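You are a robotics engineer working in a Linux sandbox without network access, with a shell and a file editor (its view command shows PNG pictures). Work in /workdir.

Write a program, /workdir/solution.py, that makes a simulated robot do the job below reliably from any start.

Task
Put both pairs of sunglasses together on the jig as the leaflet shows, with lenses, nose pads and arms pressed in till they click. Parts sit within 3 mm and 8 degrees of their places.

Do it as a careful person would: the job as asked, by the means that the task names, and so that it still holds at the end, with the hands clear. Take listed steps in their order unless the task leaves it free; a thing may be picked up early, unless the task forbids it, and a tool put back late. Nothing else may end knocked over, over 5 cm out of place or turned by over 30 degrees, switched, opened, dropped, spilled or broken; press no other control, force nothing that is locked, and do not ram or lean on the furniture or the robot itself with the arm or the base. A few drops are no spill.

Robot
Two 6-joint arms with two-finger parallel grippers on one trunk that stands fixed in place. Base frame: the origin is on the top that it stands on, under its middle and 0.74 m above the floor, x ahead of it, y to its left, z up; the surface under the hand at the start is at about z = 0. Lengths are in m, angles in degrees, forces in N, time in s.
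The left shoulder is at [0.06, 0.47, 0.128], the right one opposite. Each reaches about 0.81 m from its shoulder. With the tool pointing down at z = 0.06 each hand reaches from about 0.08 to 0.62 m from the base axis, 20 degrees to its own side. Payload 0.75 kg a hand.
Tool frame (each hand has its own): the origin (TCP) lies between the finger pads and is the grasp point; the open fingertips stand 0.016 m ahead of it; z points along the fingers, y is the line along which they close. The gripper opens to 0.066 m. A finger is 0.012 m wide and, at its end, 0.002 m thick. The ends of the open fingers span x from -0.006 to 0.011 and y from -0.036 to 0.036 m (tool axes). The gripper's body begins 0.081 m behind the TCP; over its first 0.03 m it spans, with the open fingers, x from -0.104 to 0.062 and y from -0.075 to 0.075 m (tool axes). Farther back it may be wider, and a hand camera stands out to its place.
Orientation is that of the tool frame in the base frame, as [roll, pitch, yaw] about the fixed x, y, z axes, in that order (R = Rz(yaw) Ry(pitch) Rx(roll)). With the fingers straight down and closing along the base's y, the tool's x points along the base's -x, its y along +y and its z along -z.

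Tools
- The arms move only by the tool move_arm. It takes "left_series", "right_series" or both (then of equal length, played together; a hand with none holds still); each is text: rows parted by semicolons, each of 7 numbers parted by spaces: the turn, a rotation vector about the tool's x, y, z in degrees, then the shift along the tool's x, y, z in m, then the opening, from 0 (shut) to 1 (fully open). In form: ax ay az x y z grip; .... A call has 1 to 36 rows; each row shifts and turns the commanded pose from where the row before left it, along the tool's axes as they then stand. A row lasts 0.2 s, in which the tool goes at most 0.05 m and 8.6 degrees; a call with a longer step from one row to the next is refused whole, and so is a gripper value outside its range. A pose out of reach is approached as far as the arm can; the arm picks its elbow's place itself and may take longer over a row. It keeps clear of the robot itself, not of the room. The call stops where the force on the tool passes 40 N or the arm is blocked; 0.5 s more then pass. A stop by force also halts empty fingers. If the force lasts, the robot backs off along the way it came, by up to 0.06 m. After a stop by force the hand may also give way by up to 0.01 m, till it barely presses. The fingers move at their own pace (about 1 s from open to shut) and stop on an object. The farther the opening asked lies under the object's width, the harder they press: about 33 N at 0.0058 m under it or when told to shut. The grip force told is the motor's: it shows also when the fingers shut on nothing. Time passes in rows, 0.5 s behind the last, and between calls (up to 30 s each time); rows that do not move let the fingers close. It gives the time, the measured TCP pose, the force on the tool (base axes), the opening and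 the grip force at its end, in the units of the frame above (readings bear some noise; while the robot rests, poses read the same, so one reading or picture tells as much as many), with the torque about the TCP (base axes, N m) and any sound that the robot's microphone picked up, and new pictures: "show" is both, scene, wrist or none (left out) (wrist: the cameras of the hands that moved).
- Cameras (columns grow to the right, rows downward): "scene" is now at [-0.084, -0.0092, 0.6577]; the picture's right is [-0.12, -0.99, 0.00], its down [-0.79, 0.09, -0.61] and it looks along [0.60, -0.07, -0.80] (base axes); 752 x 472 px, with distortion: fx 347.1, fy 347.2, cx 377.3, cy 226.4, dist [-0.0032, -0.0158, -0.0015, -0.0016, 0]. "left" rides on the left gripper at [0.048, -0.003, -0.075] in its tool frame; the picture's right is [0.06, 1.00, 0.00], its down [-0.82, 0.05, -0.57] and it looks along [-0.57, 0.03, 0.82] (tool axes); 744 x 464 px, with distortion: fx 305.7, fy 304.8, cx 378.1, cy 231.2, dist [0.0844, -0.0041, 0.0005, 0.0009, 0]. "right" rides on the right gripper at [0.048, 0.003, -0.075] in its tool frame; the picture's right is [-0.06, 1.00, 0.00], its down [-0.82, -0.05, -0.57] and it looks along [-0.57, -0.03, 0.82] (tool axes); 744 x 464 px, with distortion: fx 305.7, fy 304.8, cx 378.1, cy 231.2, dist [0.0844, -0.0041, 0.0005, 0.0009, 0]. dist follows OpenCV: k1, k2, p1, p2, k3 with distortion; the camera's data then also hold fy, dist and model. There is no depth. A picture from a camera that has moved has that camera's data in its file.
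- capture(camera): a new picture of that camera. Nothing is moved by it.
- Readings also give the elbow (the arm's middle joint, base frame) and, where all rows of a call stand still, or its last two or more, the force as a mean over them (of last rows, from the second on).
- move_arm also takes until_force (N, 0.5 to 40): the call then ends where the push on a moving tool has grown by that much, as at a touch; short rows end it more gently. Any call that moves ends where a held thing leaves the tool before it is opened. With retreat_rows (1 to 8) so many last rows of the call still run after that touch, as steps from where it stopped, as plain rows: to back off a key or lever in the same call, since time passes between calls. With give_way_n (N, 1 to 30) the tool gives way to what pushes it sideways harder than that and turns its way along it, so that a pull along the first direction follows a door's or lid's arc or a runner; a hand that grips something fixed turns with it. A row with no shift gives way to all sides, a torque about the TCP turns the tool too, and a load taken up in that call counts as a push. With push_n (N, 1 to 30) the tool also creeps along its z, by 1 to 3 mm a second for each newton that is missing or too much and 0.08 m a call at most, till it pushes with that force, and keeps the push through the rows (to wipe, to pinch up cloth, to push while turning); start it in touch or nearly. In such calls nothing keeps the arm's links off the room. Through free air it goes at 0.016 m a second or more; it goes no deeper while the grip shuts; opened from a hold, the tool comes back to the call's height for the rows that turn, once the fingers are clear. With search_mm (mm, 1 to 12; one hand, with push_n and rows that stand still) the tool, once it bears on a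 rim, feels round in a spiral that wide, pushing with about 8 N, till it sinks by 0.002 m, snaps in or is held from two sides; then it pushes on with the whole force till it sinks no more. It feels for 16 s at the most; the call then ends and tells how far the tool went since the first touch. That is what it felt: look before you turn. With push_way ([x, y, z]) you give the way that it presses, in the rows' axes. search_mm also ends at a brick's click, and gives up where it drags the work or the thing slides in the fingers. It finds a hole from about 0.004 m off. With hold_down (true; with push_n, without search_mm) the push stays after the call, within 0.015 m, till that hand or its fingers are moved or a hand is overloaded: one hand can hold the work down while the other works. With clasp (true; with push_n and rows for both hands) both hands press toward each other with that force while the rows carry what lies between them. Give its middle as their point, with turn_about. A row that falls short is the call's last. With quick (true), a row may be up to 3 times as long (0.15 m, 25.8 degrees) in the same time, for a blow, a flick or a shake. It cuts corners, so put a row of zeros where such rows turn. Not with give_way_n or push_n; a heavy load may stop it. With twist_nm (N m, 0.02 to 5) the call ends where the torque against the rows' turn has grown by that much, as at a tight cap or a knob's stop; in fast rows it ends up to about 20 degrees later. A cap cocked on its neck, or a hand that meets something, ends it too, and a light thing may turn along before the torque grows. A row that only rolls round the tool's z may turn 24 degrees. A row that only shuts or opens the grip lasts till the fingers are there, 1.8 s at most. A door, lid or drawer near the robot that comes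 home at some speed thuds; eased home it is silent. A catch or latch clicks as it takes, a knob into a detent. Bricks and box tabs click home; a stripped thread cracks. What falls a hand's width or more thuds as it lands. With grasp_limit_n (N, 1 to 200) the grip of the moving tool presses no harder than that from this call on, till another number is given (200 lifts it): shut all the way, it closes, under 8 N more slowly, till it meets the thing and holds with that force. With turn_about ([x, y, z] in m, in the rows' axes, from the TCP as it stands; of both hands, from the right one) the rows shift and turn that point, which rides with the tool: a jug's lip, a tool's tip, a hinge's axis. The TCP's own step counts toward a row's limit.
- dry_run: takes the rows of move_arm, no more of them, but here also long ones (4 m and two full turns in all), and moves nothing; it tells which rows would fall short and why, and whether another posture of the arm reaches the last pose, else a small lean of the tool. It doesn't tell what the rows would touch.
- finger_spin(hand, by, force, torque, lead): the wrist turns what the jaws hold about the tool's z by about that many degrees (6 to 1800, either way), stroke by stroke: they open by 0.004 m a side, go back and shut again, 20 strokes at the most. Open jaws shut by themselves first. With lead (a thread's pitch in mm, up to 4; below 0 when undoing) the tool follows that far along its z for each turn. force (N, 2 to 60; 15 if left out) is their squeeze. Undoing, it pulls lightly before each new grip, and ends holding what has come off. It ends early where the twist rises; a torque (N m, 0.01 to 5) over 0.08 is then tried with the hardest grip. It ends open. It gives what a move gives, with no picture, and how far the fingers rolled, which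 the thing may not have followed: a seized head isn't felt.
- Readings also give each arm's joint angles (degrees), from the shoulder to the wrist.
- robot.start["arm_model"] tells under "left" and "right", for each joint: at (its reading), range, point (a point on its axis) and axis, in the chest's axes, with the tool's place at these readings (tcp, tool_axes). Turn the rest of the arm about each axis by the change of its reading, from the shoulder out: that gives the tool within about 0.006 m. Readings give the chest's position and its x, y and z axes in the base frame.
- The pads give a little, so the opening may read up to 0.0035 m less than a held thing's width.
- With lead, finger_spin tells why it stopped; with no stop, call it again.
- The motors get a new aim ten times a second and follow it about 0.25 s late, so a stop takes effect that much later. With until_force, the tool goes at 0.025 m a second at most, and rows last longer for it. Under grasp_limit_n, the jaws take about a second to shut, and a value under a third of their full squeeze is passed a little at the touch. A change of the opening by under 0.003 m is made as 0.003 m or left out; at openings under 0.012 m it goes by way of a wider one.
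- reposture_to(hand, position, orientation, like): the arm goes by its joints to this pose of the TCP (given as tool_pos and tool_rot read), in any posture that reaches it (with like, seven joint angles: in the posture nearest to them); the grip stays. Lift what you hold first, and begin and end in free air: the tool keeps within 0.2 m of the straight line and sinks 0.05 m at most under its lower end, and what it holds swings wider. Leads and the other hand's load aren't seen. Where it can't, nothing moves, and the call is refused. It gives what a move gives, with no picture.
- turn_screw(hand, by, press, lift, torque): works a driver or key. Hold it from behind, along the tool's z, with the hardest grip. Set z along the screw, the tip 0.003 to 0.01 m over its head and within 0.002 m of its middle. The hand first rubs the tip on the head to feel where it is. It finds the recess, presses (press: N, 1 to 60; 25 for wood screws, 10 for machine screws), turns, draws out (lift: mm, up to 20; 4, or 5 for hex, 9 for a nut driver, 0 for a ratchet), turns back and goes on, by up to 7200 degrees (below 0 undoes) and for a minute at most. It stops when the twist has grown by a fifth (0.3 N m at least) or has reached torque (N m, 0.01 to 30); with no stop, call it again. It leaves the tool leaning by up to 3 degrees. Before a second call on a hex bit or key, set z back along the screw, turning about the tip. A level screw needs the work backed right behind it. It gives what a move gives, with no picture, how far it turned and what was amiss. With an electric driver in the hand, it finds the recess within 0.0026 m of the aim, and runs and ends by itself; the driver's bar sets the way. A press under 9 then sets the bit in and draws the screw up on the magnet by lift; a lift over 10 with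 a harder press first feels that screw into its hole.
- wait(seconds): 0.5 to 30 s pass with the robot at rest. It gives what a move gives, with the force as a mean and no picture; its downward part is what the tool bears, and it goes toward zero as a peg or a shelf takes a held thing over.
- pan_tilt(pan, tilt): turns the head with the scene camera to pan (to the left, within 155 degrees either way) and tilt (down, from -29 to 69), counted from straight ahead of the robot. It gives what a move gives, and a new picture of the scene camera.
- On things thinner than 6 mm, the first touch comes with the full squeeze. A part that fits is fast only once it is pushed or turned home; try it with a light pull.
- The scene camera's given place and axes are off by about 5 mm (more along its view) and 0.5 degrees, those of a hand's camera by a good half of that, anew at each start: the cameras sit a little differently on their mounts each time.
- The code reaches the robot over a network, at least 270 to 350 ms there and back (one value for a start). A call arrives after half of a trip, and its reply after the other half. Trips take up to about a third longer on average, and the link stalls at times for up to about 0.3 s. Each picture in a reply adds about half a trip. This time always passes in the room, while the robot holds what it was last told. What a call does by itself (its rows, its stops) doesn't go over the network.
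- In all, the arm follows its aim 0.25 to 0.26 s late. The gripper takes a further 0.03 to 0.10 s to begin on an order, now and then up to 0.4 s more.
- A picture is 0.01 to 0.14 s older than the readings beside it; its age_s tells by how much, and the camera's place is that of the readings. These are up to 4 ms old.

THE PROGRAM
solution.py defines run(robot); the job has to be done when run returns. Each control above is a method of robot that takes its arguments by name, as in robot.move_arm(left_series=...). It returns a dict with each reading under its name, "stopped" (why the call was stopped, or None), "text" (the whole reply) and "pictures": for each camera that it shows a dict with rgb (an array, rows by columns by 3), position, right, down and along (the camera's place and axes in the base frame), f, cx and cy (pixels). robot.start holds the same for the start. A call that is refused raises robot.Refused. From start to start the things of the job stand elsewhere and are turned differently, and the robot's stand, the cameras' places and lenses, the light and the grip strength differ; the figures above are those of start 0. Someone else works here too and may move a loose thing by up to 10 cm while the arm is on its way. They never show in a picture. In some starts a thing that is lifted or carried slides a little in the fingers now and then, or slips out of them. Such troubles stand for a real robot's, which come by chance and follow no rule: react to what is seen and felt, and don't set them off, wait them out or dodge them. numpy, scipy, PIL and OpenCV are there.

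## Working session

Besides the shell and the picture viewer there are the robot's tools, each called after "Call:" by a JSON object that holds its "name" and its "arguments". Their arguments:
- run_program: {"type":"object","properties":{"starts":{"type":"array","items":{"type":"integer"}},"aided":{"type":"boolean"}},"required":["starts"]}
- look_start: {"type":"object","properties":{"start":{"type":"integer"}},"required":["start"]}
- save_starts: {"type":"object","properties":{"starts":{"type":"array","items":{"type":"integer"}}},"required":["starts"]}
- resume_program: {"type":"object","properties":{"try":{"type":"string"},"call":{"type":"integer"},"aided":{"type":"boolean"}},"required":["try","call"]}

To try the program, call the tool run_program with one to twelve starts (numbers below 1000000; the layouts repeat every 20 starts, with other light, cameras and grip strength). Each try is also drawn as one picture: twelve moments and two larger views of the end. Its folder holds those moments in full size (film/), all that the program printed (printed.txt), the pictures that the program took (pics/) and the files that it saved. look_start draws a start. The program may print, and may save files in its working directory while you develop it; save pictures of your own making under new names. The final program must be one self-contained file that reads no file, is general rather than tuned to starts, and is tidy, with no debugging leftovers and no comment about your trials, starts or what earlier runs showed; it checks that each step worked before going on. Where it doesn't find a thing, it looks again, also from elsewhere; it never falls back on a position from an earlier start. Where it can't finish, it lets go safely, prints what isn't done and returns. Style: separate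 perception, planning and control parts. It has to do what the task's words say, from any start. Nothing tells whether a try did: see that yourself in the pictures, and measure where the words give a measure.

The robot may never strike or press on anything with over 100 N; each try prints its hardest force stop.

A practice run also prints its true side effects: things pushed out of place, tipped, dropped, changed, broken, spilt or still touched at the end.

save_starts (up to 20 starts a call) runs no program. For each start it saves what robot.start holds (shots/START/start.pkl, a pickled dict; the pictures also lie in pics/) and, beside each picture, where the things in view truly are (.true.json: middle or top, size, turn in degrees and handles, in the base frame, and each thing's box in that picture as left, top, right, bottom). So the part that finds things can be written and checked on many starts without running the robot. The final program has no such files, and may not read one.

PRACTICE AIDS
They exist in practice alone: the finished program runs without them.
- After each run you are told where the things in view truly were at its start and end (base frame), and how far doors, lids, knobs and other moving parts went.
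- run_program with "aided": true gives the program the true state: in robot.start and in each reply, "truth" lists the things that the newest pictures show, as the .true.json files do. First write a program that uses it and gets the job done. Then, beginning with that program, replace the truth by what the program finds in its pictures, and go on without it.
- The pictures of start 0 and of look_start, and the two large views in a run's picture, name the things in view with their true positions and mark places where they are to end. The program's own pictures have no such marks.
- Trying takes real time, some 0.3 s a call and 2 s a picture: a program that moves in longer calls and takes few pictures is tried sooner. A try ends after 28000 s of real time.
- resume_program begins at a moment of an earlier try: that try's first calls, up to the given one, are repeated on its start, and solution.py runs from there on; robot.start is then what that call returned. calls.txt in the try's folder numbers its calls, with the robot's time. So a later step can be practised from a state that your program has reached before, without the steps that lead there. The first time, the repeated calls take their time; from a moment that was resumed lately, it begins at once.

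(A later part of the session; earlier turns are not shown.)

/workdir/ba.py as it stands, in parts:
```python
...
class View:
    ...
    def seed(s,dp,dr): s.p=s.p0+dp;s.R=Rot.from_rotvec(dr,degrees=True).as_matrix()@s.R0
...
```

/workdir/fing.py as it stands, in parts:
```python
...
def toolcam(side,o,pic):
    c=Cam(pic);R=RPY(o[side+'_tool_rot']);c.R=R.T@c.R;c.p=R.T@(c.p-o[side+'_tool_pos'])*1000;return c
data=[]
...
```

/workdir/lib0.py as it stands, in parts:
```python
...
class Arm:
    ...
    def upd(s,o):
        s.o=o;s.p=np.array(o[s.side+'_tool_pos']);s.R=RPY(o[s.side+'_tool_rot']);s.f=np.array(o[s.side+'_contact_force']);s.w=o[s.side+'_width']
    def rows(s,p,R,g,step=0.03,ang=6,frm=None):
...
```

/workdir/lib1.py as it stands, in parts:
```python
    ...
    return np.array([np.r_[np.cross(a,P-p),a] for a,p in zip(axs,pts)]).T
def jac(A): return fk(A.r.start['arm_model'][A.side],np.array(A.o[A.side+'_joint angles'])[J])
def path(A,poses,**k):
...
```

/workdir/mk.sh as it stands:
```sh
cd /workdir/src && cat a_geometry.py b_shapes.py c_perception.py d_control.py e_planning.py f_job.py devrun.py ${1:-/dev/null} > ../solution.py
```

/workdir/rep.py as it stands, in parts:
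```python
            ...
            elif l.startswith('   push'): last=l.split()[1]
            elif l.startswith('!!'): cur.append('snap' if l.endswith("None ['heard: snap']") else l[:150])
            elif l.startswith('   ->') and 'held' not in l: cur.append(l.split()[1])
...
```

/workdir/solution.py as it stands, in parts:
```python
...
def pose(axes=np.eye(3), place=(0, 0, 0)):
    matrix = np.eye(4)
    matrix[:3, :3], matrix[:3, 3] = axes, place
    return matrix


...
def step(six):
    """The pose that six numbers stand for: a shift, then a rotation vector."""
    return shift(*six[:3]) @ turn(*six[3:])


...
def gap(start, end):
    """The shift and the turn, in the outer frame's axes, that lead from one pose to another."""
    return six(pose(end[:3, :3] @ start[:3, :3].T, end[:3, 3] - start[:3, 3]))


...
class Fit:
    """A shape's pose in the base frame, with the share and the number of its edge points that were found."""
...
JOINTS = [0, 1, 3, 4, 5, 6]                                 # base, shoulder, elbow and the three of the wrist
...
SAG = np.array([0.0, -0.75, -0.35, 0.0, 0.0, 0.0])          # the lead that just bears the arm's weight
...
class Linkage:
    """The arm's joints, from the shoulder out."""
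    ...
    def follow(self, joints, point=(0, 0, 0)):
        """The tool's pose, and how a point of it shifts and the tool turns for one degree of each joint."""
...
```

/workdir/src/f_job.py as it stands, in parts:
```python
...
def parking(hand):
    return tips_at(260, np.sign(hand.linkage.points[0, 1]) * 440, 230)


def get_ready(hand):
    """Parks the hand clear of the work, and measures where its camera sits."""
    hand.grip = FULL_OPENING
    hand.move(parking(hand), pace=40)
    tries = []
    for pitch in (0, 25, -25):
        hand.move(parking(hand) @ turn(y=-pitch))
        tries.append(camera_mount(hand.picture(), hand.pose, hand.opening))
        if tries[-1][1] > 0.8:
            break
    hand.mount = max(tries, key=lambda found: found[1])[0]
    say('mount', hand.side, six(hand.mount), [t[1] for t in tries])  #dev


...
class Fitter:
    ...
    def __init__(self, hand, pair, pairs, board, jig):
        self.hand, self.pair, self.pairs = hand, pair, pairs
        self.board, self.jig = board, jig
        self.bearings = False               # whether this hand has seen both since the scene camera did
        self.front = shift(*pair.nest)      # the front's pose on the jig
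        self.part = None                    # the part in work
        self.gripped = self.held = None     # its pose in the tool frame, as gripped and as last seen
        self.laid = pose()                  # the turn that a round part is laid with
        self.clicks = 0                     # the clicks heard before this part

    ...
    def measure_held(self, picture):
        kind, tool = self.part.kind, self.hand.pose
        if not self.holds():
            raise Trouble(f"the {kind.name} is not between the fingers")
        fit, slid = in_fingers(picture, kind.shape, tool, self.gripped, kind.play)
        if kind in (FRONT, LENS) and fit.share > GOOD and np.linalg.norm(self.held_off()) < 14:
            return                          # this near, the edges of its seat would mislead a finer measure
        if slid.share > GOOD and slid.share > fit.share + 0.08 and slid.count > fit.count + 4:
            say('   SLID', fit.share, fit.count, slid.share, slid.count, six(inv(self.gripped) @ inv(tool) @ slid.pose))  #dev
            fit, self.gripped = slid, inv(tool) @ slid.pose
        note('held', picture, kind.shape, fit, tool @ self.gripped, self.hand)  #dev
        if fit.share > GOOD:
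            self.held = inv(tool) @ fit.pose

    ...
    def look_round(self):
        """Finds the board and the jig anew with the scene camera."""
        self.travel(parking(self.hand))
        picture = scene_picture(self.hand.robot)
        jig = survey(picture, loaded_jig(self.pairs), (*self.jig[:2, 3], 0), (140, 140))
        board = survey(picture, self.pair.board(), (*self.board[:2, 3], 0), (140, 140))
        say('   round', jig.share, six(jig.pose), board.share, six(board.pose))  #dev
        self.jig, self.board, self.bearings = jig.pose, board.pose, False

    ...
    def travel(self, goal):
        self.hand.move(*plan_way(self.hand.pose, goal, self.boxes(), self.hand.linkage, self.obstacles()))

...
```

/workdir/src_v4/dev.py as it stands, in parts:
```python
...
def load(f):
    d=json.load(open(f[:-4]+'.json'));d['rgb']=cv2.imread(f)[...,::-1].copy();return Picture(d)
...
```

Call:
{"name": "run_program", "arguments": {"starts": [102,103,104,106,108,109,111,112,114,115], "aided": true}}

```text
start 102: the program crashed; ended at 33 s after 14 calls; force stops 0; side effects: none; picture: runs/036_start102/film.png
truly, at the start (base frame, m): tortoiseshell sunglasses front middle [0.277, 0.3, 0.026], turned -93.0 degrees; coral sunglasses front middle [0.244, -0.307, 0.026], turned -97.0 degrees; green lens middle [0.343, 0.346, 0.023], turned -93.0 degrees; green lens middle [0.337, 0.246, 0.023], turned -93.0 degrees; orange nose pad middle [0.339, 0.296, 0.025], turned -93.0 degrees; tortoiseshell sunglasses arm middle [0.386, 0.328, 0.08], turned -93.0 degrees; tortoiseshell sunglasses arm middle [0.382, 0.258, 0.08], turned -93.0 degrees; blue lens middle [0.313, -0.266, 0.023], turned -97.0 degrees; blue lens middle [0.3, -0.365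, 0.023], turned -97.0 degrees; white nose pad middle [0.306, -0.315, 0.025], turned -97.0 degrees; coral sunglasses arm middle [0.355, -0.286, 0.08], turned -97.0 degrees; coral sunglasses arm middle [0.346, -0.356, 0.08], turned -97.0 degrees; sunglasses jig middle [0.35, 0.0, 0.018], turned -90.0 degrees; tortoiseshell parts board middle [0.332, 0.297, 0.022], turned -93.0 degrees; leaflet middle [0.559, 0.036, 0.133], turned -90.0 degrees; succulent middle [0.65, 0.5, 0.053], turned -75.0 degrees
truly, at the end (base frame, m): tortoiseshell sunglasses front middle [0.277, 0.3, 0.026], turned -93.0 degrees; coral sunglasses front middle [0.244, -0.307, 0.026], turned -97.0 degrees; green lens middle [0.343, 0.346, 0.023], turned -93.0 degrees; green lens middle [0.337, 0.246, 0.023], turned -93.0 degrees; orange nose pad middle [0.339, 0.296, 0.025], turned -93.0 degrees; tortoiseshell sunglasses arm middle [0.386, 0.328, 0.08], turned -93.0 degrees; tortoiseshell sunglasses arm middle [0.382, 0.258, 0.08], turned -93.0 degrees; blue lens middle [0.313, -0.266, 0.023], turned -97.0 degrees; blue lens middle [0.3, -0.365, 0.023], turned -97.0 degrees; white nose pad middle [0.306, -0.315, 0.025], turned -97.0 degrees; coral sunglasses arm middle [0.355, -0.286, 0.08], turned -97.0 degrees; coral sunglasses arm middle [0.346, -0.356, 0.08], turned -97.0 degrees; tortoiseshell parts board middle [0.332, 0.297, 0.022], turned -93.0 degrees; coral parts board middle [0.299, -0.314, 0.022], turned -97.0 degrees; sunglasses jig middle [0.35, 0.0, 0.018], turned -90.0 degrees; leaflet middle [0.559, 0.036, 0.133], turned -90.0 degrees
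Traceback (most recent call last):
  File "solution.py", line 1383, in run
    fitter.build()
    ~~~~~~~~~~~~^^
  File "solution.py", line 1354, in build
    self.fit(part)
    ~~~~~~~~^^^^^^
  File "solution.py", line 1341, in fit
    last = steps[part.state]()
  File "solution.py", line 1244, in pick
    where = self.approach(where @ grasp, lambda doubt: self.see_source(doubt) @ grasp, (VIEW, 24)) @ inv(grasp)
            ~~~~~~~~~~~~~^^^^^^^^^^^^^^^^^^^^^^^^^^^^^^^^^^^^^^^^^^^^^^^^^^^^^^^^^^^^^^^^^^^^^^^^^
  File "solution.py", line 1120, in approach
    for way in ways[first < ways[0] + 30:]:
               ~~~~^^^^^^^^^^^^^^^^^^^^^^^
TypeError: slice indices must be integers or None or have an __index__ method

start 103: the program crashed; ended at 33 s after 14 calls; force stops 0; side effects: none; picture: runs/036_start103/film.png
truly, at the start (base frame, m): tortoiseshell sunglasses front middle [0.264, 0.32, 0.026], turned -66.0 degrees; coral sunglasses front middle [0.194, -0.351, 0.026], turned -60.0 degrees; green lens middle [0.301, 0.392, 0.023], turned -66.0 degrees; green lens middle [0.342, 0.301, 0.023], turned -66.0 degrees; orange nose pad middle [0.321, 0.346, 0.025], turned -66.0 degrees; tortoiseshell sunglasses arm middle [0.347, 0.396, 0.08], turned -66.0 degrees; tortoiseshell sunglasses arm middle [0.376, 0.332, 0.08], turned -66.0 degrees; blue lens middle [0.224, -0.276, 0.023], turned -60.0 degrees; blue lens middle [0.274, -0.363, 0.023], turned -60.0 degrees; white nose pad middle [0.248, -0.32, 0.025], turned -60.0 degrees; coral sunglasses arm middle [0.27, -0.267, 0.08], turned -60.0 degrees; coral sunglasses arm middle [0.304, -0.328, 0.08], turned -60.0 degrees; sunglasses jig middle [0.35, 0.0, 0.018], turned -90.0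 degrees; tortoiseshell parts board middle [0.314, 0.343, 0.022], turned -66.0 degrees; leaflet middle [0.571, -0.027, 0.133], turned -98.0 degrees; coral parts board middle [0.242, -0.324, 0.022], turned -60.0 degrees
truly, at the end (base frame, m): tortoiseshell sunglasses front middle [0.264, 0.32, 0.026], turned -66.0 degrees; coral sunglasses front middle [0.194, -0.351, 0.026], turned -60.0 degrees; green lens middle [0.301, 0.392, 0.023], turned -66.0 degrees; green lens middle [0.342, 0.301, 0.023], turned -66.0 degrees; orange nose pad middle [0.321, 0.346, 0.025], turned -66.0 degrees; tortoiseshell sunglasses arm middle [0.347, 0.396, 0.08], turned -66.0 degrees; tortoiseshell sunglasses arm middle [0.376, 0.332, 0.08], turned -66.0 degrees; blue lens middle [0.224, -0.276, 0.023], turned -60.0 degrees; blue lens middle [0.274, -0.363, 0.023], turned -60.0 degrees; white nose pad middle [0.248, -0.32, 0.025], turned -60.0 degrees; coral sunglasses arm middle [0.27, -0.267, 0.08], turned -60.0 degrees; coral sunglasses arm middle [0.304, -0.328, 0.08], turned -60.0 degrees; tortoiseshell parts board middle [0.314, 0.343, 0.022], turned -66.0 degrees; coral parts board middle [0.242, -0.324, 0.022], turned -60.0 degrees; sunglasses jig middle [0.35, 0.0, 0.018], turned -90.0 degrees; succulent middle [0.65, 0.5, 0.053], turned -75.0 degrees
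Traceback (most recent call last):
  File "solution.py", line 1383, in run
    fitter.build()
    ~~~~~~~~~~~~^^
  File "solution.py", line 1354, in build
    self.fit(part)
    ~~~~~~~~^^^^^^
  File "solution.py", line 1341, in fit
    last = steps[part.state]()
  File "solution.py", line 1244, in pick
    where = self.approach(where @ grasp, lambda doubt: self.see_source(doubt) @ grasp, (VIEW, 24)) @ inv(grasp)
            ~~~~~~~~~~~~~^^^^^^^^^^^^^^^^^^^^^^^^^^^^^^^^^^^^^^^^^^^^^^^^^^^^^^^^^^^^^^^^^^^^^^^^^
  File "solution.py", line 1120, in approach
    for way in ways[first < ways[0] + 30:]:
               ~~~~^^^^^^^^^^^^^^^^^^^^^^^
TypeError: slice indices must be integers or None or have an __index__ method

start 104: the program crashed; ended at 34 s after 14 calls; force stops 0; side effects: none; picture: runs/036_start104/film.png
truly, at the start (base frame, m): tortoiseshell sunglasses front middle [0.104, 0.225, 0.026], turned -89.0 degrees; coral sunglasses front middle [0.258, -0.427, 0.026], turned -86.0 degrees; green lens middle [0.166, 0.276, 0.023], turned -89.0 degrees; green lens middle [0.168, 0.176, 0.023], turned -89.0 degrees; orange nose pad middle [0.166, 0.226, 0.025], turned -89.0 degrees; tortoiseshell sunglasses arm middle [0.211, 0.261, 0.08], turned -89.0 degrees; tortoiseshell sunglasses arm middle [0.211, 0.191, 0.08], turned -89.0 degrees; blue lens middle [0.317, -0.373, 0.023], turned -86.0 degrees; blue lens middle [0.324, -0.472, 0.023], turned -86.0 degrees; white nose pad middle [0.32, -0.423, 0.025], turned -86.0 degrees; coral sunglasses arm middle [0.362, -0.384, 0.08], turned -86.0 degrees; coral sunglasses arm middle [0.367, -0.454, 0.08], turned -86.0 degrees; leaflet middle [0.469, -0.03, 0.133], turned -78.0 degrees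; sunglasses jig middle [0.2, -0.1, 0.018], turned -90.0 degrees; tortoiseshell parts board middle [0.159, 0.225, 0.022], turned -89.0 degrees; coral parts board middle [0.313, -0.423, 0.022], turned -86.0 degrees
truly, at the end (base frame, m): tortoiseshell sunglasses front middle [0.104, 0.225, 0.026], turned -89.0 degrees; coral sunglasses front middle [0.258, -0.427, 0.026], turned -86.0 degrees; green lens middle [0.166, 0.276, 0.023], turned -89.0 degrees; green lens middle [0.168, 0.176, 0.023], turned -89.0 degrees; orange nose pad middle [0.166, 0.226, 0.025], turned -89.0 degrees; tortoiseshell sunglasses arm middle [0.211, 0.261, 0.08], turned -89.0 degrees; tortoiseshell sunglasses arm middle [0.211, 0.191, 0.08], turned -89.0 degrees; blue lens middle [0.317, -0.373, 0.023], turned -86.0 degrees; blue lens middle [0.324, -0.472, 0.023], turned -86.0 degrees; white nose pad middle [0.32, -0.423, 0.025], turned -86.0 degrees; coral sunglasses arm middle [0.362, -0.384, 0.08], turned -86.0 degrees; coral sunglasses arm middle [0.367, -0.454, 0.08], turned -86.0 degrees; tortoiseshell parts board middle [0.159, 0.225, 0.022], turned -89.0 degrees; coral parts board middle [0.313, -0.423, 0.022], turned -86.0 degrees; camera middle [0.51, -0.57, 0.044], turned -75.0 degrees; sunglasses jig middle [0.2, -0.1, 0.018], turned -90.0 degrees
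Traceback (most recent call last):
  File "solution.py", line 1383, in run
    fitter.build()
    ~~~~~~~~~~~~^^
  File "solution.py", line 1354, in build
    self.fit(part)
    ~~~~~~~~^^^^^^
  File "solution.py", line 1341, in fit
    last = steps[part.state]()
  File "solution.py", line 1244, in pick
    where = self.approach(where @ grasp, lambda doubt: self.see_source(doubt) @ grasp, (VIEW, 24)) @ inv(grasp)
            ~~~~~~~~~~~~~^^^^^^^^^^^^^^^^^^^^^^^^^^^^^^^^^^^^^^^^^^^^^^^^^^^^^^^^^^^^^^^^^^^^^^^^^
  File "solution.py", line 1120, in approach
    for way in ways[first < ways[0] + 30:]:
               ~~~~^^^^^^^^^^^^^^^^^^^^^^^
TypeError: slice indices must be integers or None or have an __index__ method

start 106: the program crashed; ended at 34 s after 14 calls; force stops 0; side effects: none; picture: runs/036_start106/film.png
truly, at the start (base frame, m): tortoiseshell sunglasses front middle [0.31, 0.257, 0.026], turned -98.0 degrees; coral sunglasses front middle [0.321, -0.46, 0.026], turned -66.0 degrees; green lens middle [0.38, 0.297, 0.023], turned -98.0 degrees; green lens middle [0.365, 0.198, 0.023], turned -98.0 degrees; orange nose pad middle [0.372, 0.248, 0.025], turned -98.0 degrees; tortoiseshell sunglasses arm middle [0.421, 0.276, 0.08], turned -98.0 degrees; tortoiseshell sunglasses arm middle [0.411, 0.207, 0.08], turned -98.0 degrees; blue lens middle [0.358, -0.388, 0.023], turned -66.0 degrees; blue lens middle [0.399, -0.48, 0.023], turned -66.0 degrees; white nose pad middle [0.378, -0.434, 0.025], turned -66.0 degrees; coral sunglasses arm middle [0.405, -0.384, 0.08], turned -66.0 degrees; coral sunglasses arm middle [0.433, -0.448, 0.08], turned -66.0 degrees; tortoiseshell parts board middle [0.365, 0.249, 0.022],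 turned -98.0 degrees; sunglasses jig middle [0.35, -0.1, 0.018], turned -90.0 degrees; leaflet middle [0.635, 0.02, 0.133], turned -84.0 degrees; succulent middle [0.65, 0.4, 0.053], turned -75.0 degrees
truly, at the end (base frame, m): tortoiseshell sunglasses front middle [0.31, 0.257, 0.026], turned -98.0 degrees; coral sunglasses front middle [0.321, -0.46, 0.026], turned -66.0 degrees; green lens middle [0.38, 0.297, 0.023], turned -98.0 degrees; green lens middle [0.365, 0.198, 0.023], turned -98.0 degrees; orange nose pad middle [0.372, 0.248, 0.025], turned -98.0 degrees; tortoiseshell sunglasses arm middle [0.421, 0.276, 0.08], turned -98.0 degrees; tortoiseshell sunglasses arm middle [0.411, 0.207, 0.08], turned -98.0 degrees; blue lens middle [0.358, -0.388, 0.023], turned -66.0 degrees; blue lens middle [0.399, -0.48, 0.023], turned -66.0 degrees; white nose pad middle [0.378, -0.434, 0.025], turned -66.0 degrees; coral sunglasses arm middle [0.405, -0.384, 0.08], turned -66.0 degrees; coral sunglasses arm middle [0.433, -0.448, 0.08], turned -66.0 degrees; tortoiseshell parts board middle [0.365, 0.249, 0.022], turned -98.0 degrees; coral parts board middle [0.372, -0.437, 0.022], turned -66.0 degrees; succulent middle [0.65, 0.4, 0.053], turned -75.0 degrees; sunglasses jig middle [0.35, -0.1, 0.018], turned -90.0 degrees
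Traceback (most recent call last):
  File "solution.py", line 1383, in run
    fitter.build()
    ~~~~~~~~~~~~^^
  File "solution.py", line 1354, in build
    self.fit(part)
    ~~~~~~~~^^^^^^
  File "solution.py", line 1341, in fit
    last = steps[part.state]()
  File "solution.py", line 1244, in pick
    where = self.approach(where @ grasp, lambda doubt: self.see_source(doubt) @ grasp, (VIEW, 24)) @ inv(grasp)
            ~~~~~~~~~~~~~^^^^^^^^^^^^^^^^^^^^^^^^^^^^^^^^^^^^^^^^^^^^^^^^^^^^^^^^^^^^^^^^^^^^^^^^^
  File "solution.py", line 1120, in approach
    for way in ways[first < ways[0] + 30:]:
               ~~~~^^^^^^^^^^^^^^^^^^^^^^^
TypeError: slice indices must be integers or None or have an __index__ method

start 108: the program crashed; ended at 34 s after 14 calls; force stops 0; side effects: none; picture: runs/036_start108/film.png
truly, at the start (base frame, m): tortoiseshell sunglasses front middle [0.34, 0.211, 0.026], turned -52.0 degrees; coral sunglasses front middle [0.208, -0.409, 0.026], turned -97.0 degrees; green lens middle [0.359, 0.289, 0.023], turned -52.0 degrees; green lens middle [0.421, 0.211, 0.023], turned -52.0 degrees; orange nose pad middle [0.389, 0.25, 0.025], turned -52.0 degrees; tortoiseshell sunglasses arm middle [0.403, 0.305, 0.08], turned -52.0 degrees; tortoiseshell sunglasses arm middle [0.446, 0.25, 0.08], turned -52.0 degrees; blue lens middle [0.277, -0.367, 0.023], turned -97.0 degrees; blue lens middle [0.264, -0.466, 0.023], turned -97.0 degrees; white nose pad middle [0.27, -0.417, 0.025], turned -97.0 degrees; coral sunglasses arm middle [0.319, -0.387, 0.08], turned -97.0 degrees; coral sunglasses arm middle [0.31, -0.457, 0.08], turned -97.0 degrees; sunglasses jig middle [0.35, -0.1, 0.018], turned -90.0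 degrees; tortoiseshell parts board middle [0.384, 0.245, 0.022], turned -52.0 degrees; leaflet middle [0.543, -0.132, 0.133], turned -91.0 degrees; coral parts board middle [0.263, -0.416, 0.022], turned -97.0 degrees
truly, at the end (base frame, m): tortoiseshell sunglasses front middle [0.34, 0.211, 0.026], turned -52.0 degrees; coral sunglasses front middle [0.208, -0.409, 0.026], turned -97.0 degrees; green lens middle [0.359, 0.289, 0.023], turned -52.0 degrees; green lens middle [0.421, 0.211, 0.023], turned -52.0 degrees; orange nose pad middle [0.389, 0.25, 0.025], turned -52.0 degrees; tortoiseshell sunglasses arm middle [0.403, 0.305, 0.08], turned -52.0 degrees; tortoiseshell sunglasses arm middle [0.446, 0.25, 0.08], turned -52.0 degrees; blue lens middle [0.277, -0.367, 0.023], turned -97.0 degrees; blue lens middle [0.264, -0.466, 0.023], turned -97.0 degrees; white nose pad middle [0.27, -0.417, 0.025], turned -97.0 degrees; coral sunglasses arm middle [0.319, -0.387, 0.08], turned -97.0 degrees; coral sunglasses arm middle [0.31, -0.457, 0.08], turned -97.0 degrees; tortoiseshell parts board middle [0.384, 0.245, 0.022], turned -52.0 degrees; coral parts board middle [0.263, -0.416, 0.022], turned -97.0 degrees; sunglasses jig middle [0.35, -0.1, 0.018], turned -90.0 degrees; succulent middle [0.65, 0.4, 0.053], turned -75.0 degrees
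Traceback (most recent call last):
  File "solution.py", line 1383, in run
    fitter.build()
    ~~~~~~~~~~~~^^
  File "solution.py", line 1354, in build
    self.fit(part)
    ~~~~~~~~^^^^^^
  File "solution.py", line 1341, in fit
    last = steps[part.state]()
  File "solution.py", line 1244, in pick
    where = self.approach(where @ grasp, lambda doubt: self.see_source(doubt) @ grasp, (VIEW, 24)) @ inv(grasp)
            ~~~~~~~~~~~~~^^^^^^^^^^^^^^^^^^^^^^^^^^^^^^^^^^^^^^^^^^^^^^^^^^^^^^^^^^^^^^^^^^^^^^^^^
  File "solution.py", line 1120, in approach
    for way in ways[first < ways[0] + 30:]:
               ~~~~^^^^^^^^^^^^^^^^^^^^^^^
TypeError: slice indices must be integers or None or have an __index__ method

start 109: the program crashed; ended at 35 s after 14 calls; force stops 0; side effects: none; picture: runs/036_start109/film.png
truly, at the start (base frame, m): tortoiseshell sunglasses front middle [0.132, 0.188, 0.026], turned -88.0 degrees; coral sunglasses front middle [0.27, -0.431, 0.026], turned -70.0 degrees; green lens middle [0.194, 0.24, 0.023], turned -88.0 degrees; green lens middle [0.197, 0.14, 0.023], turned -88.0 degrees; orange nose pad middle [0.195, 0.19, 0.025], turned -88.0 degrees; tortoiseshell sunglasses arm middle [0.238, 0.227, 0.08], turned -88.0 degrees; tortoiseshell sunglasses arm middle [0.241, 0.157, 0.08], turned -88.0 degrees; blue lens middle [0.312, -0.362, 0.023], turned -70.0 degrees; blue lens middle [0.347, -0.456, 0.023], turned -70.0 degrees; white nose pad middle [0.329, -0.409, 0.025], turned -70.0 degrees; coral sunglasses arm middle [0.359, -0.361, 0.08], turned -70.0 degrees; coral sunglasses arm middle [0.383, -0.426, 0.08], turned -70.0 degrees; sunglasses jig middle [0.3, -0.1, 0.018], turned -90.0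 degrees; tortoiseshell parts board middle [0.187, 0.19, 0.022], turned -88.0 degrees; leaflet middle [0.588, -0.098, 0.133], turned -96.0 degrees; coral parts board middle [0.322, -0.412, 0.022], turned -70.0 degrees
truly, at the end (base frame, m): tortoiseshell sunglasses front middle [0.132, 0.188, 0.026], turned -88.0 degrees; coral sunglasses front middle [0.27, -0.431, 0.026], turned -70.0 degrees; green lens middle [0.194, 0.24, 0.023], turned -88.0 degrees; green lens middle [0.197, 0.14, 0.023], turned -88.0 degrees; orange nose pad middle [0.195, 0.19, 0.025], turned -88.0 degrees; tortoiseshell sunglasses arm middle [0.238, 0.227, 0.08], turned -88.0 degrees; tortoiseshell sunglasses arm middle [0.241, 0.157, 0.08], turned -88.0 degrees; blue lens middle [0.312, -0.362, 0.023], turned -70.0 degrees; blue lens middle [0.347, -0.456, 0.023], turned -70.0 degrees; white nose pad middle [0.329, -0.409, 0.025], turned -70.0 degrees; coral sunglasses arm middle [0.359, -0.361, 0.08], turned -70.0 degrees; coral sunglasses arm middle [0.383, -0.426, 0.08], turned -70.0 degrees; tortoiseshell parts board middle [0.187, 0.19, 0.022], turned -88.0 degrees; coral parts board middle [0.322, -0.412, 0.022], turned -70.0 degrees; sunglasses jig middle [0.3, -0.1, 0.018], turned -90.0 degrees; camera middle [0.61, -0.57, 0.044], turned -75.0 degrees
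Traceback (most recent call last):
  File "solution.py", line 1383, in run
    fitter.build()
    ~~~~~~~~~~~~^^
  File "solution.py", line 1354, in build
    self.fit(part)
    ~~~~~~~~^^^^^^
  File "solution.py", line 1341, in fit
    last = steps[part.state]()
  File "solution.py", line 1244, in pick
    where = self.approach(where @ grasp, lambda doubt: self.see_source(doubt) @ grasp, (VIEW, 24)) @ inv(grasp)
            ~~~~~~~~~~~~~^^^^^^^^^^^^^^^^^^^^^^^^^^^^^^^^^^^^^^^^^^^^^^^^^^^^^^^^^^^^^^^^^^^^^^^^^
  File "solution.py", line 1120, in approach
    for way in ways[first < ways[0] + 30:]:
               ~~~~^^^^^^^^^^^^^^^^^^^^^^^
TypeError: slice indices must be integers or None or have an __index__ method

start 111: the program crashed; ended at 31 s after 14 calls; force stops 0; side effects: none; picture: runs/036_start111/film.png
truly, at the start (base frame, m): tortoiseshell sunglasses front middle [0.31, 0.445, 0.026], turned -122.0 degrees; coral sunglasses front middle [0.173, -0.23, 0.026], turned -79.0 degrees; green lens middle [0.39, 0.455, 0.023], turned -122.0 degrees; green lens middle [0.337, 0.37, 0.023], turned -122.0 degrees; orange nose pad middle [0.363, 0.413, 0.025], turned -122.0 degrees; tortoiseshell sunglasses arm middle [0.419, 0.419, 0.08], turned -122.0 degrees; tortoiseshell sunglasses arm middle [0.382, 0.359, 0.08], turned -122.0 degrees; blue lens middle [0.225, -0.169, 0.023], turned -79.0 degrees; blue lens middle [0.245, -0.267, 0.023], turned -79.0 degrees; white nose pad middle [0.235, -0.218, 0.025], turned -79.0 degrees; coral sunglasses arm middle [0.271, -0.175, 0.08], turned -79.0 degrees; coral sunglasses arm middle [0.285, -0.243, 0.08], turned -79.0 degrees; tortoiseshell parts board middle [0.357, 0.417, 0.022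], turned -122.0 degrees; camera middle [0.66, -0.37, 0.044], turned -75.0 degrees; coral parts board middle [0.227, -0.219, 0.022], turned -79.0 degrees; succulent middle [0.65, 0.6, 0.053], turned -75.0 degrees
truly, at the end (base frame, m): tortoiseshell sunglasses front middle [0.31, 0.445, 0.026], turned -122.0 degrees; coral sunglasses front middle [0.173, -0.23, 0.026], turned -79.0 degrees; green lens middle [0.39, 0.455, 0.023], turned -122.0 degrees; green lens middle [0.337, 0.37, 0.023], turned -122.0 degrees; orange nose pad middle [0.363, 0.413, 0.025], turned -122.0 degrees; tortoiseshell sunglasses arm middle [0.419, 0.419, 0.08], turned -122.0 degrees; tortoiseshell sunglasses arm middle [0.382, 0.359, 0.08], turned -122.0 degrees; blue lens middle [0.225, -0.169, 0.023], turned -79.0 degrees; blue lens middle [0.245, -0.267, 0.023], turned -79.0 degrees; white nose pad middle [0.235, -0.218, 0.025], turned -79.0 degrees; coral sunglasses arm middle [0.271, -0.175, 0.08], turned -79.0 degrees; coral sunglasses arm middle [0.285, -0.243, 0.08], turned -79.0 degrees; tortoiseshell parts board middle [0.357, 0.417, 0.022], turned -122.0 degrees; coral parts board middle [0.227, -0.219, 0.022], turned -79.0 degrees; succulent middle [0.65, 0.6, 0.053], turned -75.0 degrees; sunglasses jig middle [0.35, 0.1, 0.018], turned -90.0 degrees
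Traceback (most recent call last):
  File "solution.py", line 1383, in run
    fitter.build()
    ~~~~~~~~~~~~^^
  File "solution.py", line 1354, in build
    self.fit(part)
    ~~~~~~~~^^^^^^
  File "solution.py", line 1341, in fit
    last = steps[part.state]()
  File "solution.py", line 1244, in pick
    where = self.approach(where @ grasp, lambda doubt: self.see_source(doubt) @ grasp, (VIEW, 24)) @ inv(grasp)
            ~~~~~~~~~~~~~^^^^^^^^^^^^^^^^^^^^^^^^^^^^^^^^^^^^^^^^^^^^^^^^^^^^^^^^^^^^^^^^^^^^^^^^^
  File "solution.py", line 1120, in approach
    for way in ways[first < ways[0] + 30:]:
               ~~~~^^^^^^^^^^^^^^^^^^^^^^^
TypeError: slice indices must be integers or None or have an __index__ method

start 112: the program crashed; ended at 35 s after 14 calls; force stops 0; side effects: none; picture: runs/036_start112/film.png
truly, at the start (base frame, m): tortoiseshell sunglasses front middle [0.199, 0.218, 0.026], turned -67.0 degrees; coral sunglasses front middle [0.23, -0.449, 0.026], turned -65.0 degrees; green lens middle [0.238, 0.289, 0.023], turned -67.0 degrees; green lens middle [0.277, 0.197, 0.023], turned -67.0 degrees; orange nose pad middle [0.257, 0.242, 0.025], turned -67.0 degrees; tortoiseshell sunglasses arm middle [0.284, 0.292, 0.08], turned -67.0 degrees; tortoiseshell sunglasses arm middle [0.312, 0.228, 0.08], turned -67.0 degrees; blue lens middle [0.265, -0.376, 0.023], turned -65.0 degrees; blue lens middle [0.308, -0.467, 0.023], turned -65.0 degrees; white nose pad middle [0.286, -0.422, 0.025], turned -65.0 degrees; coral sunglasses arm middle [0.312, -0.371, 0.08], turned -65.0 degrees; coral sunglasses arm middle [0.342, -0.435, 0.08], turned -65.0 degrees; sunglasses jig middle [0.25, -0.1, 0.018], turned -90.0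 degrees; tortoiseshell parts board middle [0.25, 0.24, 0.022], turned -67.0 degrees; leaflet middle [0.548, -0.035, 0.133], turned -88.0 degrees; succulent middle [0.55, 0.4, 0.053], turned -75.0 degrees
truly, at the end (base frame, m): tortoiseshell sunglasses front middle [0.199, 0.218, 0.026], turned -67.0 degrees; coral sunglasses front middle [0.23, -0.449, 0.026], turned -65.0 degrees; green lens middle [0.238, 0.289, 0.023], turned -67.0 degrees; green lens middle [0.277, 0.197, 0.023], turned -67.0 degrees; orange nose pad middle [0.257, 0.242, 0.025], turned -67.0 degrees; tortoiseshell sunglasses arm middle [0.284, 0.292, 0.08], turned -67.0 degrees; tortoiseshell sunglasses arm middle [0.312, 0.228, 0.08], turned -67.0 degrees; blue lens middle [0.265, -0.376, 0.023], turned -65.0 degrees; blue lens middle [0.308, -0.467, 0.023], turned -65.0 degrees; white nose pad middle [0.286, -0.422, 0.025], turned -65.0 degrees; coral sunglasses arm middle [0.312, -0.371, 0.08], turned -65.0 degrees; coral sunglasses arm middle [0.342, -0.435, 0.08], turned -65.0 degrees; tortoiseshell parts board middle [0.25, 0.24, 0.022], turned -67.0 degrees; coral parts board middle [0.28, -0.425, 0.022], turned -65.0 degrees; sunglasses jig middle [0.25, -0.1, 0.018], turned -90.0 degrees; camera middle [0.56, -0.57, 0.044], turned -75.0 degrees
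Traceback (most recent call last):
  File "solution.py", line 1383, in run
    fitter.build()
    ~~~~~~~~~~~~^^
  File "solution.py", line 1354, in build
    self.fit(part)
    ~~~~~~~~^^^^^^
  File "solution.py", line 1341, in fit
    last = steps[part.state]()
  File "solution.py", line 1244, in pick
    where = self.approach(where @ grasp, lambda doubt: self.see_source(doubt) @ grasp, (VIEW, 24)) @ inv(grasp)
            ~~~~~~~~~~~~~^^^^^^^^^^^^^^^^^^^^^^^^^^^^^^^^^^^^^^^^^^^^^^^^^^^^^^^^^^^^^^^^^^^^^^^^^
  File "solution.py", line 1120, in approach
    for way in ways[first < ways[0] + 30:]:
               ~~~~^^^^^^^^^^^^^^^^^^^^^^^
TypeError: slice indices must be integers or None or have an __index__ method

start 114: the program crashed; ended at 35 s after 14 calls; force stops 0; side effects: none; picture: runs/036_start114/film.png
truly, at the start (base frame, m): tortoiseshell sunglasses front middle [0.22, 0.2, 0.026], turned -87.0 degrees; coral sunglasses front middle [0.205, -0.429, 0.026], turned -98.0 degrees; green lens middle [0.28, 0.254, 0.023], turned -87.0 degrees; green lens middle [0.286, 0.154, 0.023], turned -87.0 degrees; orange nose pad middle [0.282, 0.204, 0.025], turned -87.0 degrees; tortoiseshell sunglasses arm middle [0.325, 0.241, 0.08], turned -87.0 degrees; tortoiseshell sunglasses arm middle [0.329, 0.171, 0.08], turned -87.0 degrees; blue lens middle [0.275, -0.388, 0.023], turned -98.0 degrees; blue lens middle [0.26, -0.487, 0.023], turned -98.0 degrees; white nose pad middle [0.267, -0.438, 0.025], turned -98.0 degrees; coral sunglasses arm middle [0.316, -0.41, 0.08], turned -98.0 degrees; coral sunglasses arm middle [0.306, -0.479, 0.08], turned -98.0 degrees; tortoiseshell parts board middle [0.275, 0.203, 0.022], turned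 -87.0 degrees; sunglasses jig middle [0.35, -0.1, 0.018], turned -90.0 degrees; leaflet middle [0.569, -0.207, 0.133], turned -92.0 degrees; coral parts board middle [0.259, -0.437, 0.022], turned -98.0 degrees
truly, at the end (base frame, m): tortoiseshell sunglasses front middle [0.22, 0.2, 0.026], turned -87.0 degrees; coral sunglasses front middle [0.205, -0.429, 0.026], turned -98.0 degrees; green lens middle [0.28, 0.254, 0.023], turned -87.0 degrees; green lens middle [0.286, 0.154, 0.023], turned -87.0 degrees; orange nose pad middle [0.282, 0.204, 0.025], turned -87.0 degrees; tortoiseshell sunglasses arm middle [0.325, 0.241, 0.08], turned -87.0 degrees; tortoiseshell sunglasses arm middle [0.329, 0.171, 0.08], turned -87.0 degrees; blue lens middle [0.275, -0.388, 0.023], turned -98.0 degrees; blue lens middle [0.26, -0.487, 0.023], turned -98.0 degrees; white nose pad middle [0.267, -0.438, 0.025], turned -98.0 degrees; coral sunglasses arm middle [0.316, -0.41, 0.08], turned -98.0 degrees; coral sunglasses arm middle [0.306, -0.479, 0.08], turned -98.0 degrees; tortoiseshell parts board middle [0.275, 0.203, 0.022], turned -87.0 degrees; coral parts board middle [0.259, -0.437, 0.022], turned -98.0 degrees; sunglasses jig middle [0.35, -0.1, 0.018], turned -90.0 degrees; leaflet middle [0.569, -0.207, 0.133], turned -92.0 degrees
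Traceback (most recent call last):
  File "solution.py", line 1383, in run
    fitter.build()
    ~~~~~~~~~~~~^^
  File "solution.py", line 1354, in build
    self.fit(part)
    ~~~~~~~~^^^^^^
  File "solution.py", line 1341, in fit
    last = steps[part.state]()
  File "solution.py", line 1244, in pick
    where = self.approach(where @ grasp, lambda doubt: self.see_source(doubt) @ grasp, (VIEW, 24)) @ inv(grasp)
            ~~~~~~~~~~~~~^^^^^^^^^^^^^^^^^^^^^^^^^^^^^^^^^^^^^^^^^^^^^^^^^^^^^^^^^^^^^^^^^^^^^^^^^
  File "solution.py", line 1120, in approach
    for way in ways[first < ways[0] + 30:]:
               ~~~~^^^^^^^^^^^^^^^^^^^^^^^
TypeError: slice indices must be integers or None or have an __index__ method

start 115: the program crashed; ended at 34 s after 14 calls; force stops 0; side effects: none; picture: runs/036_start115/film.png
truly, at the start (base frame, m): tortoiseshell sunglasses front middle [0.145, 0.253, 0.026], turned -80.0 degrees; coral sunglasses front middle [0.202, -0.369, 0.026], turned -78.0 degrees; green lens middle [0.198, 0.314, 0.023], turned -80.0 degrees; green lens middle [0.216, 0.215, 0.023], turned -80.0 degrees; orange nose pad middle [0.206, 0.264, 0.025], turned -80.0 degrees; tortoiseshell sunglasses arm middle [0.244, 0.307, 0.08], turned -80.0 degrees; tortoiseshell sunglasses arm middle [0.256, 0.238, 0.08], turned -80.0 degrees; blue lens middle [0.252, -0.306, 0.023], turned -78.0 degrees; blue lens middle [0.274, -0.404, 0.023], turned -78.0 degrees; white nose pad middle [0.262, -0.355, 0.025], turned -78.0 degrees; coral sunglasses arm middle [0.299, -0.311, 0.08], turned -78.0 degrees; coral sunglasses arm middle [0.314, -0.38, 0.08], turned -78.0 degrees; sunglasses jig middle [0.3, -0.05, 0.018], turned -90.0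 degrees; tortoiseshell parts board middle [0.199, 0.263, 0.022], turned -80.0 degrees; leaflet middle [0.588, 0.009, 0.133], turned -91.0 degrees; coral parts board middle [0.255, -0.357, 0.022], turned -78.0 degrees
truly, at the end (base frame, m): tortoiseshell sunglasses front middle [0.145, 0.253, 0.026], turned -80.0 degrees; coral sunglasses front middle [0.202, -0.369, 0.026], turned -78.0 degrees; green lens middle [0.198, 0.314, 0.023], turned -80.0 degrees; green lens middle [0.216, 0.215, 0.023], turned -80.0 degrees; orange nose pad middle [0.206, 0.264, 0.025], turned -80.0 degrees; tortoiseshell sunglasses arm middle [0.244, 0.307, 0.08], turned -80.0 degrees; tortoiseshell sunglasses arm middle [0.256, 0.238, 0.08], turned -80.0 degrees; blue lens middle [0.252, -0.306, 0.023], turned -78.0 degrees; blue lens middle [0.274, -0.404, 0.023], turned -78.0 degrees; white nose pad middle [0.262, -0.355, 0.025], turned -78.0 degrees; coral sunglasses arm middle [0.299, -0.311, 0.08], turned -78.0 degrees; coral sunglasses arm middle [0.314, -0.38, 0.08], turned -78.0 degrees; tortoiseshell parts board middle [0.199, 0.263, 0.022], turned -80.0 degrees; coral parts board middle [0.255, -0.357, 0.022], turned -78.0 degrees; sunglasses jig middle [0.3, -0.05, 0.018], turned -90.0 degrees; camera middle [0.61, -0.52, 0.044], turned -75.0 degrees
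Traceback (most recent call last):
  File "solution.py", line 1383, in run
    fitter.build()
    ~~~~~~~~~~~~^^
  File "solution.py", line 1354, in build
    self.fit(part)
    ~~~~~~~~^^^^^^
  File "solution.py", line 1341, in fit
    last = steps[part.state]()
  File "solution.py", line 1244, in pick
    where = self.approach(where @ grasp, lambda doubt: self.see_source(doubt) @ grasp, (VIEW, 24)) @ inv(grasp)
            ~~~~~~~~~~~~~^^^^^^^^^^^^^^^^^^^^^^^^^^^^^^^^^^^^^^^^^^^^^^^^^^^^^^^^^^^^^^^^^^^^^^^^^
  File "solution.py", line 1120, in approach
    for way in ways[first < ways[0] + 30:]:
               ~~~~^^^^^^^^^^^^^^^^^^^^^^^
TypeError: slice indices must be integers or None or have an __index__ method
```

```bash
cd /workdir && sed -i 's/for way in ways\[first < ways\[0\] + 30:\]:/for way in ways if first > ways[0] + 30 else ways[1:]:/' src/f_job.py && cat > mock.py <<'E'
"""Smoke test: a perfect arm, perception that returns its guess, and random faults (argument 2)."""
import sys,os,pickle,random,numpy as np
k=int(sys.argv[1]);FAULT=float(sys.argv[2]) if len(sys.argv)>2 else 0;random.seed(int(sys.argv[3]) if len(sys.argv)>3 else 0)
os.makedirs('/tmp/mock',exist_ok=True);os.chdir('/tmp/mock');os.system('rm -f *')
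G={};exec(open('/workdir/solution.py').read(),G);globals().update({n:G[n] for n in 'pose step six inv gap moved Linkage JOINTS SAG Rotation Fit'.split()})
st=pickle.load(open(f'/workdir/shots/{k}/start.pkl','rb'))
class R:
    class Refused(Exception): pass
    start=st
    def __init__(s):
        s.L={d:Linkage(st,d) for d in('left','right')};s.j={d:s.L[d].at.copy() for d in s.L};s.aim={d:s.L[d].tool for d in s.L};s.w={d:66. for d in s.L};s.t=0;s.n=0;s.heard=''
    def go(s,d):
        j=s.j[d]+SAG
        for _ in range(20):
            T,J=s.L[d].follow(j);c=np.linalg.solve(J,gap(T,s.aim[d]));j=j+c/max(abs(c).max()/10,1)
            if abs(c).max()<.01:break
        s.j[d]=j-SAG
    def reply(s,stopped=None):
        r=dict(st,stopped=stopped,text=s.heard,time_s=round(s.t,1));s.n+=1;s.heard=''
        for d in s.L:
            T=s.L[d].follow(s.j[d])[0];r[d+'_tool_pos']=T[:3,3]/1000;r[d+'_tool_rot']=Rotation.from_matrix(T[:3,:3]).as_euler('xyz',degrees=True);r[d+'_width']=s.w[d]/1000;r[d+'_joint angles']=np.insert(s.j[d],2,0);r[d+'_contact_force']=[0,0,0]
        return r
    def move_arm(s,show=None,**kw):
        for d in s.L:
            if d+'_series' in kw:
                rows=[list(map(float,x.split())) for x in kw[d+'_series'].split(';')];assert len(rows)<=36
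                for x in rows:
                    assert np.linalg.norm(x[:3])<8.6 and np.linalg.norm(x[3:6])<.05 and 0<=x[6]<=1,x
                    s.aim[d]=s.aim[d]@step(np.r_[1000*np.array(x[3:6]),x[:3]]);s.w[d]=66*x[6];s.t+=.2;s.go(d)
        s.t+=.9
        return s.reply('mock stop' if random.random()<FAULT/10 else None)
    def dry_run(s,**kw): return dict(text='every row is in reach')
    def capture(s,camera): return s.reply()
    def pan_tilt(s,**kw): return s.reply()
    def wait(s,seconds): return s.reply()
    def reposture_to(s,hand,position,orientation,like):
        s.aim[hand]=pose(Rotation.from_euler('xyz',orientation,degrees=True).as_matrix(),1000*np.array(position));s.go(hand);return s.reply()
r=R();real={n:G[n] for n in('refine','locate')}
fit=lambda g:Fit(g,.2,20) if random.random()<FAULT else Fit(g,.95,200)
G['refine']=lambda p,sh,g,*a,**k:real['refine'](p,sh,g,*a,**k) if p.size[0]==752 else fit(g)
G['locate']=lambda p,sh,g,*a,**k:fit(g@G['shift'](*(np.random.randn(2)*3*(random.random()<3*FAULT)))) if len(sh.points)<170 else fit(g)
G['in_fingers']=lambda p,sh,tool,held,sp:[fit(tool@held)]*2
G['camera_mount']=lambda p,t,o:(step([48,0,-75,-26.5,-28.7,90.5]),1.)
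G['note']=lambda *a:None;G['trace']=lambda *a:None
P0=G['Picture'];cache={}
def Pic(d):
    import copy
    if id(d) not in cache: cache[id(d)]=P0(d)
    p=copy.copy(cache[id(d)]);p.blinds=[];return p
G['Picture']=Pic
G['Fitter'].holds=lambda s:random.random()>FAULT/3
b0=G['Hand'].bear
def bear(s,point,force,hold=3):
    if np.linalg.norm(force)>10 and random.random()>5*FAULT: r.heard='heard: snap'
    return b0(s,point,force,hold)
G['Hand'].bear=bear
G['run'](r);print('calls',r.n,'time',round(r.t))
E
sh mk.sh && time python mock.py 8 && python mock.py 3 0.05 1 | tail -5
```

```text
m m m m m m m m m m m m
calls 1263 time 2132
Not done: mock stop
real	0m14.520s
user	0m14.623s
sys	0m0.120s
Traceback (most recent call last):
  File "<string>", line 1383, in run
  File "<string>", line 1356, in build
  File "<string>", line 1113, in travel
  File "<string>", line 666, in move
  File "<string>", line 661, in glide
  File "<string>", line 651, in send
Trouble: mock stop

During handling of the above exception, another exception occurred:

Traceback (most recent call last):
  File "/workdir/mock.py", line 57, in <module>
    G['run'](r);print('calls',r.n,'time',round(r.t))
    ~~~~~~~~^^^
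  File "<string>", line 1386, in run
  File "<string>", line 1315, in recover
AttributeError: 'NoneType' object has no attribute 'state'
```

```bash
cd /workdir && python - <<'E'
p='src/f_job.py';s=open(p).read()
s=s.replace('''        self.part = None
        self.travel(parking(self.hand))
''','''        self.travel(parking(self.hand))
''')
open(p,'w').write(s)
E
sh mk.sh; python mock.py 3 0.05 2 | tail -3
```

```text
m m m m m m m m m l m m
calls 1501 time 2516
```

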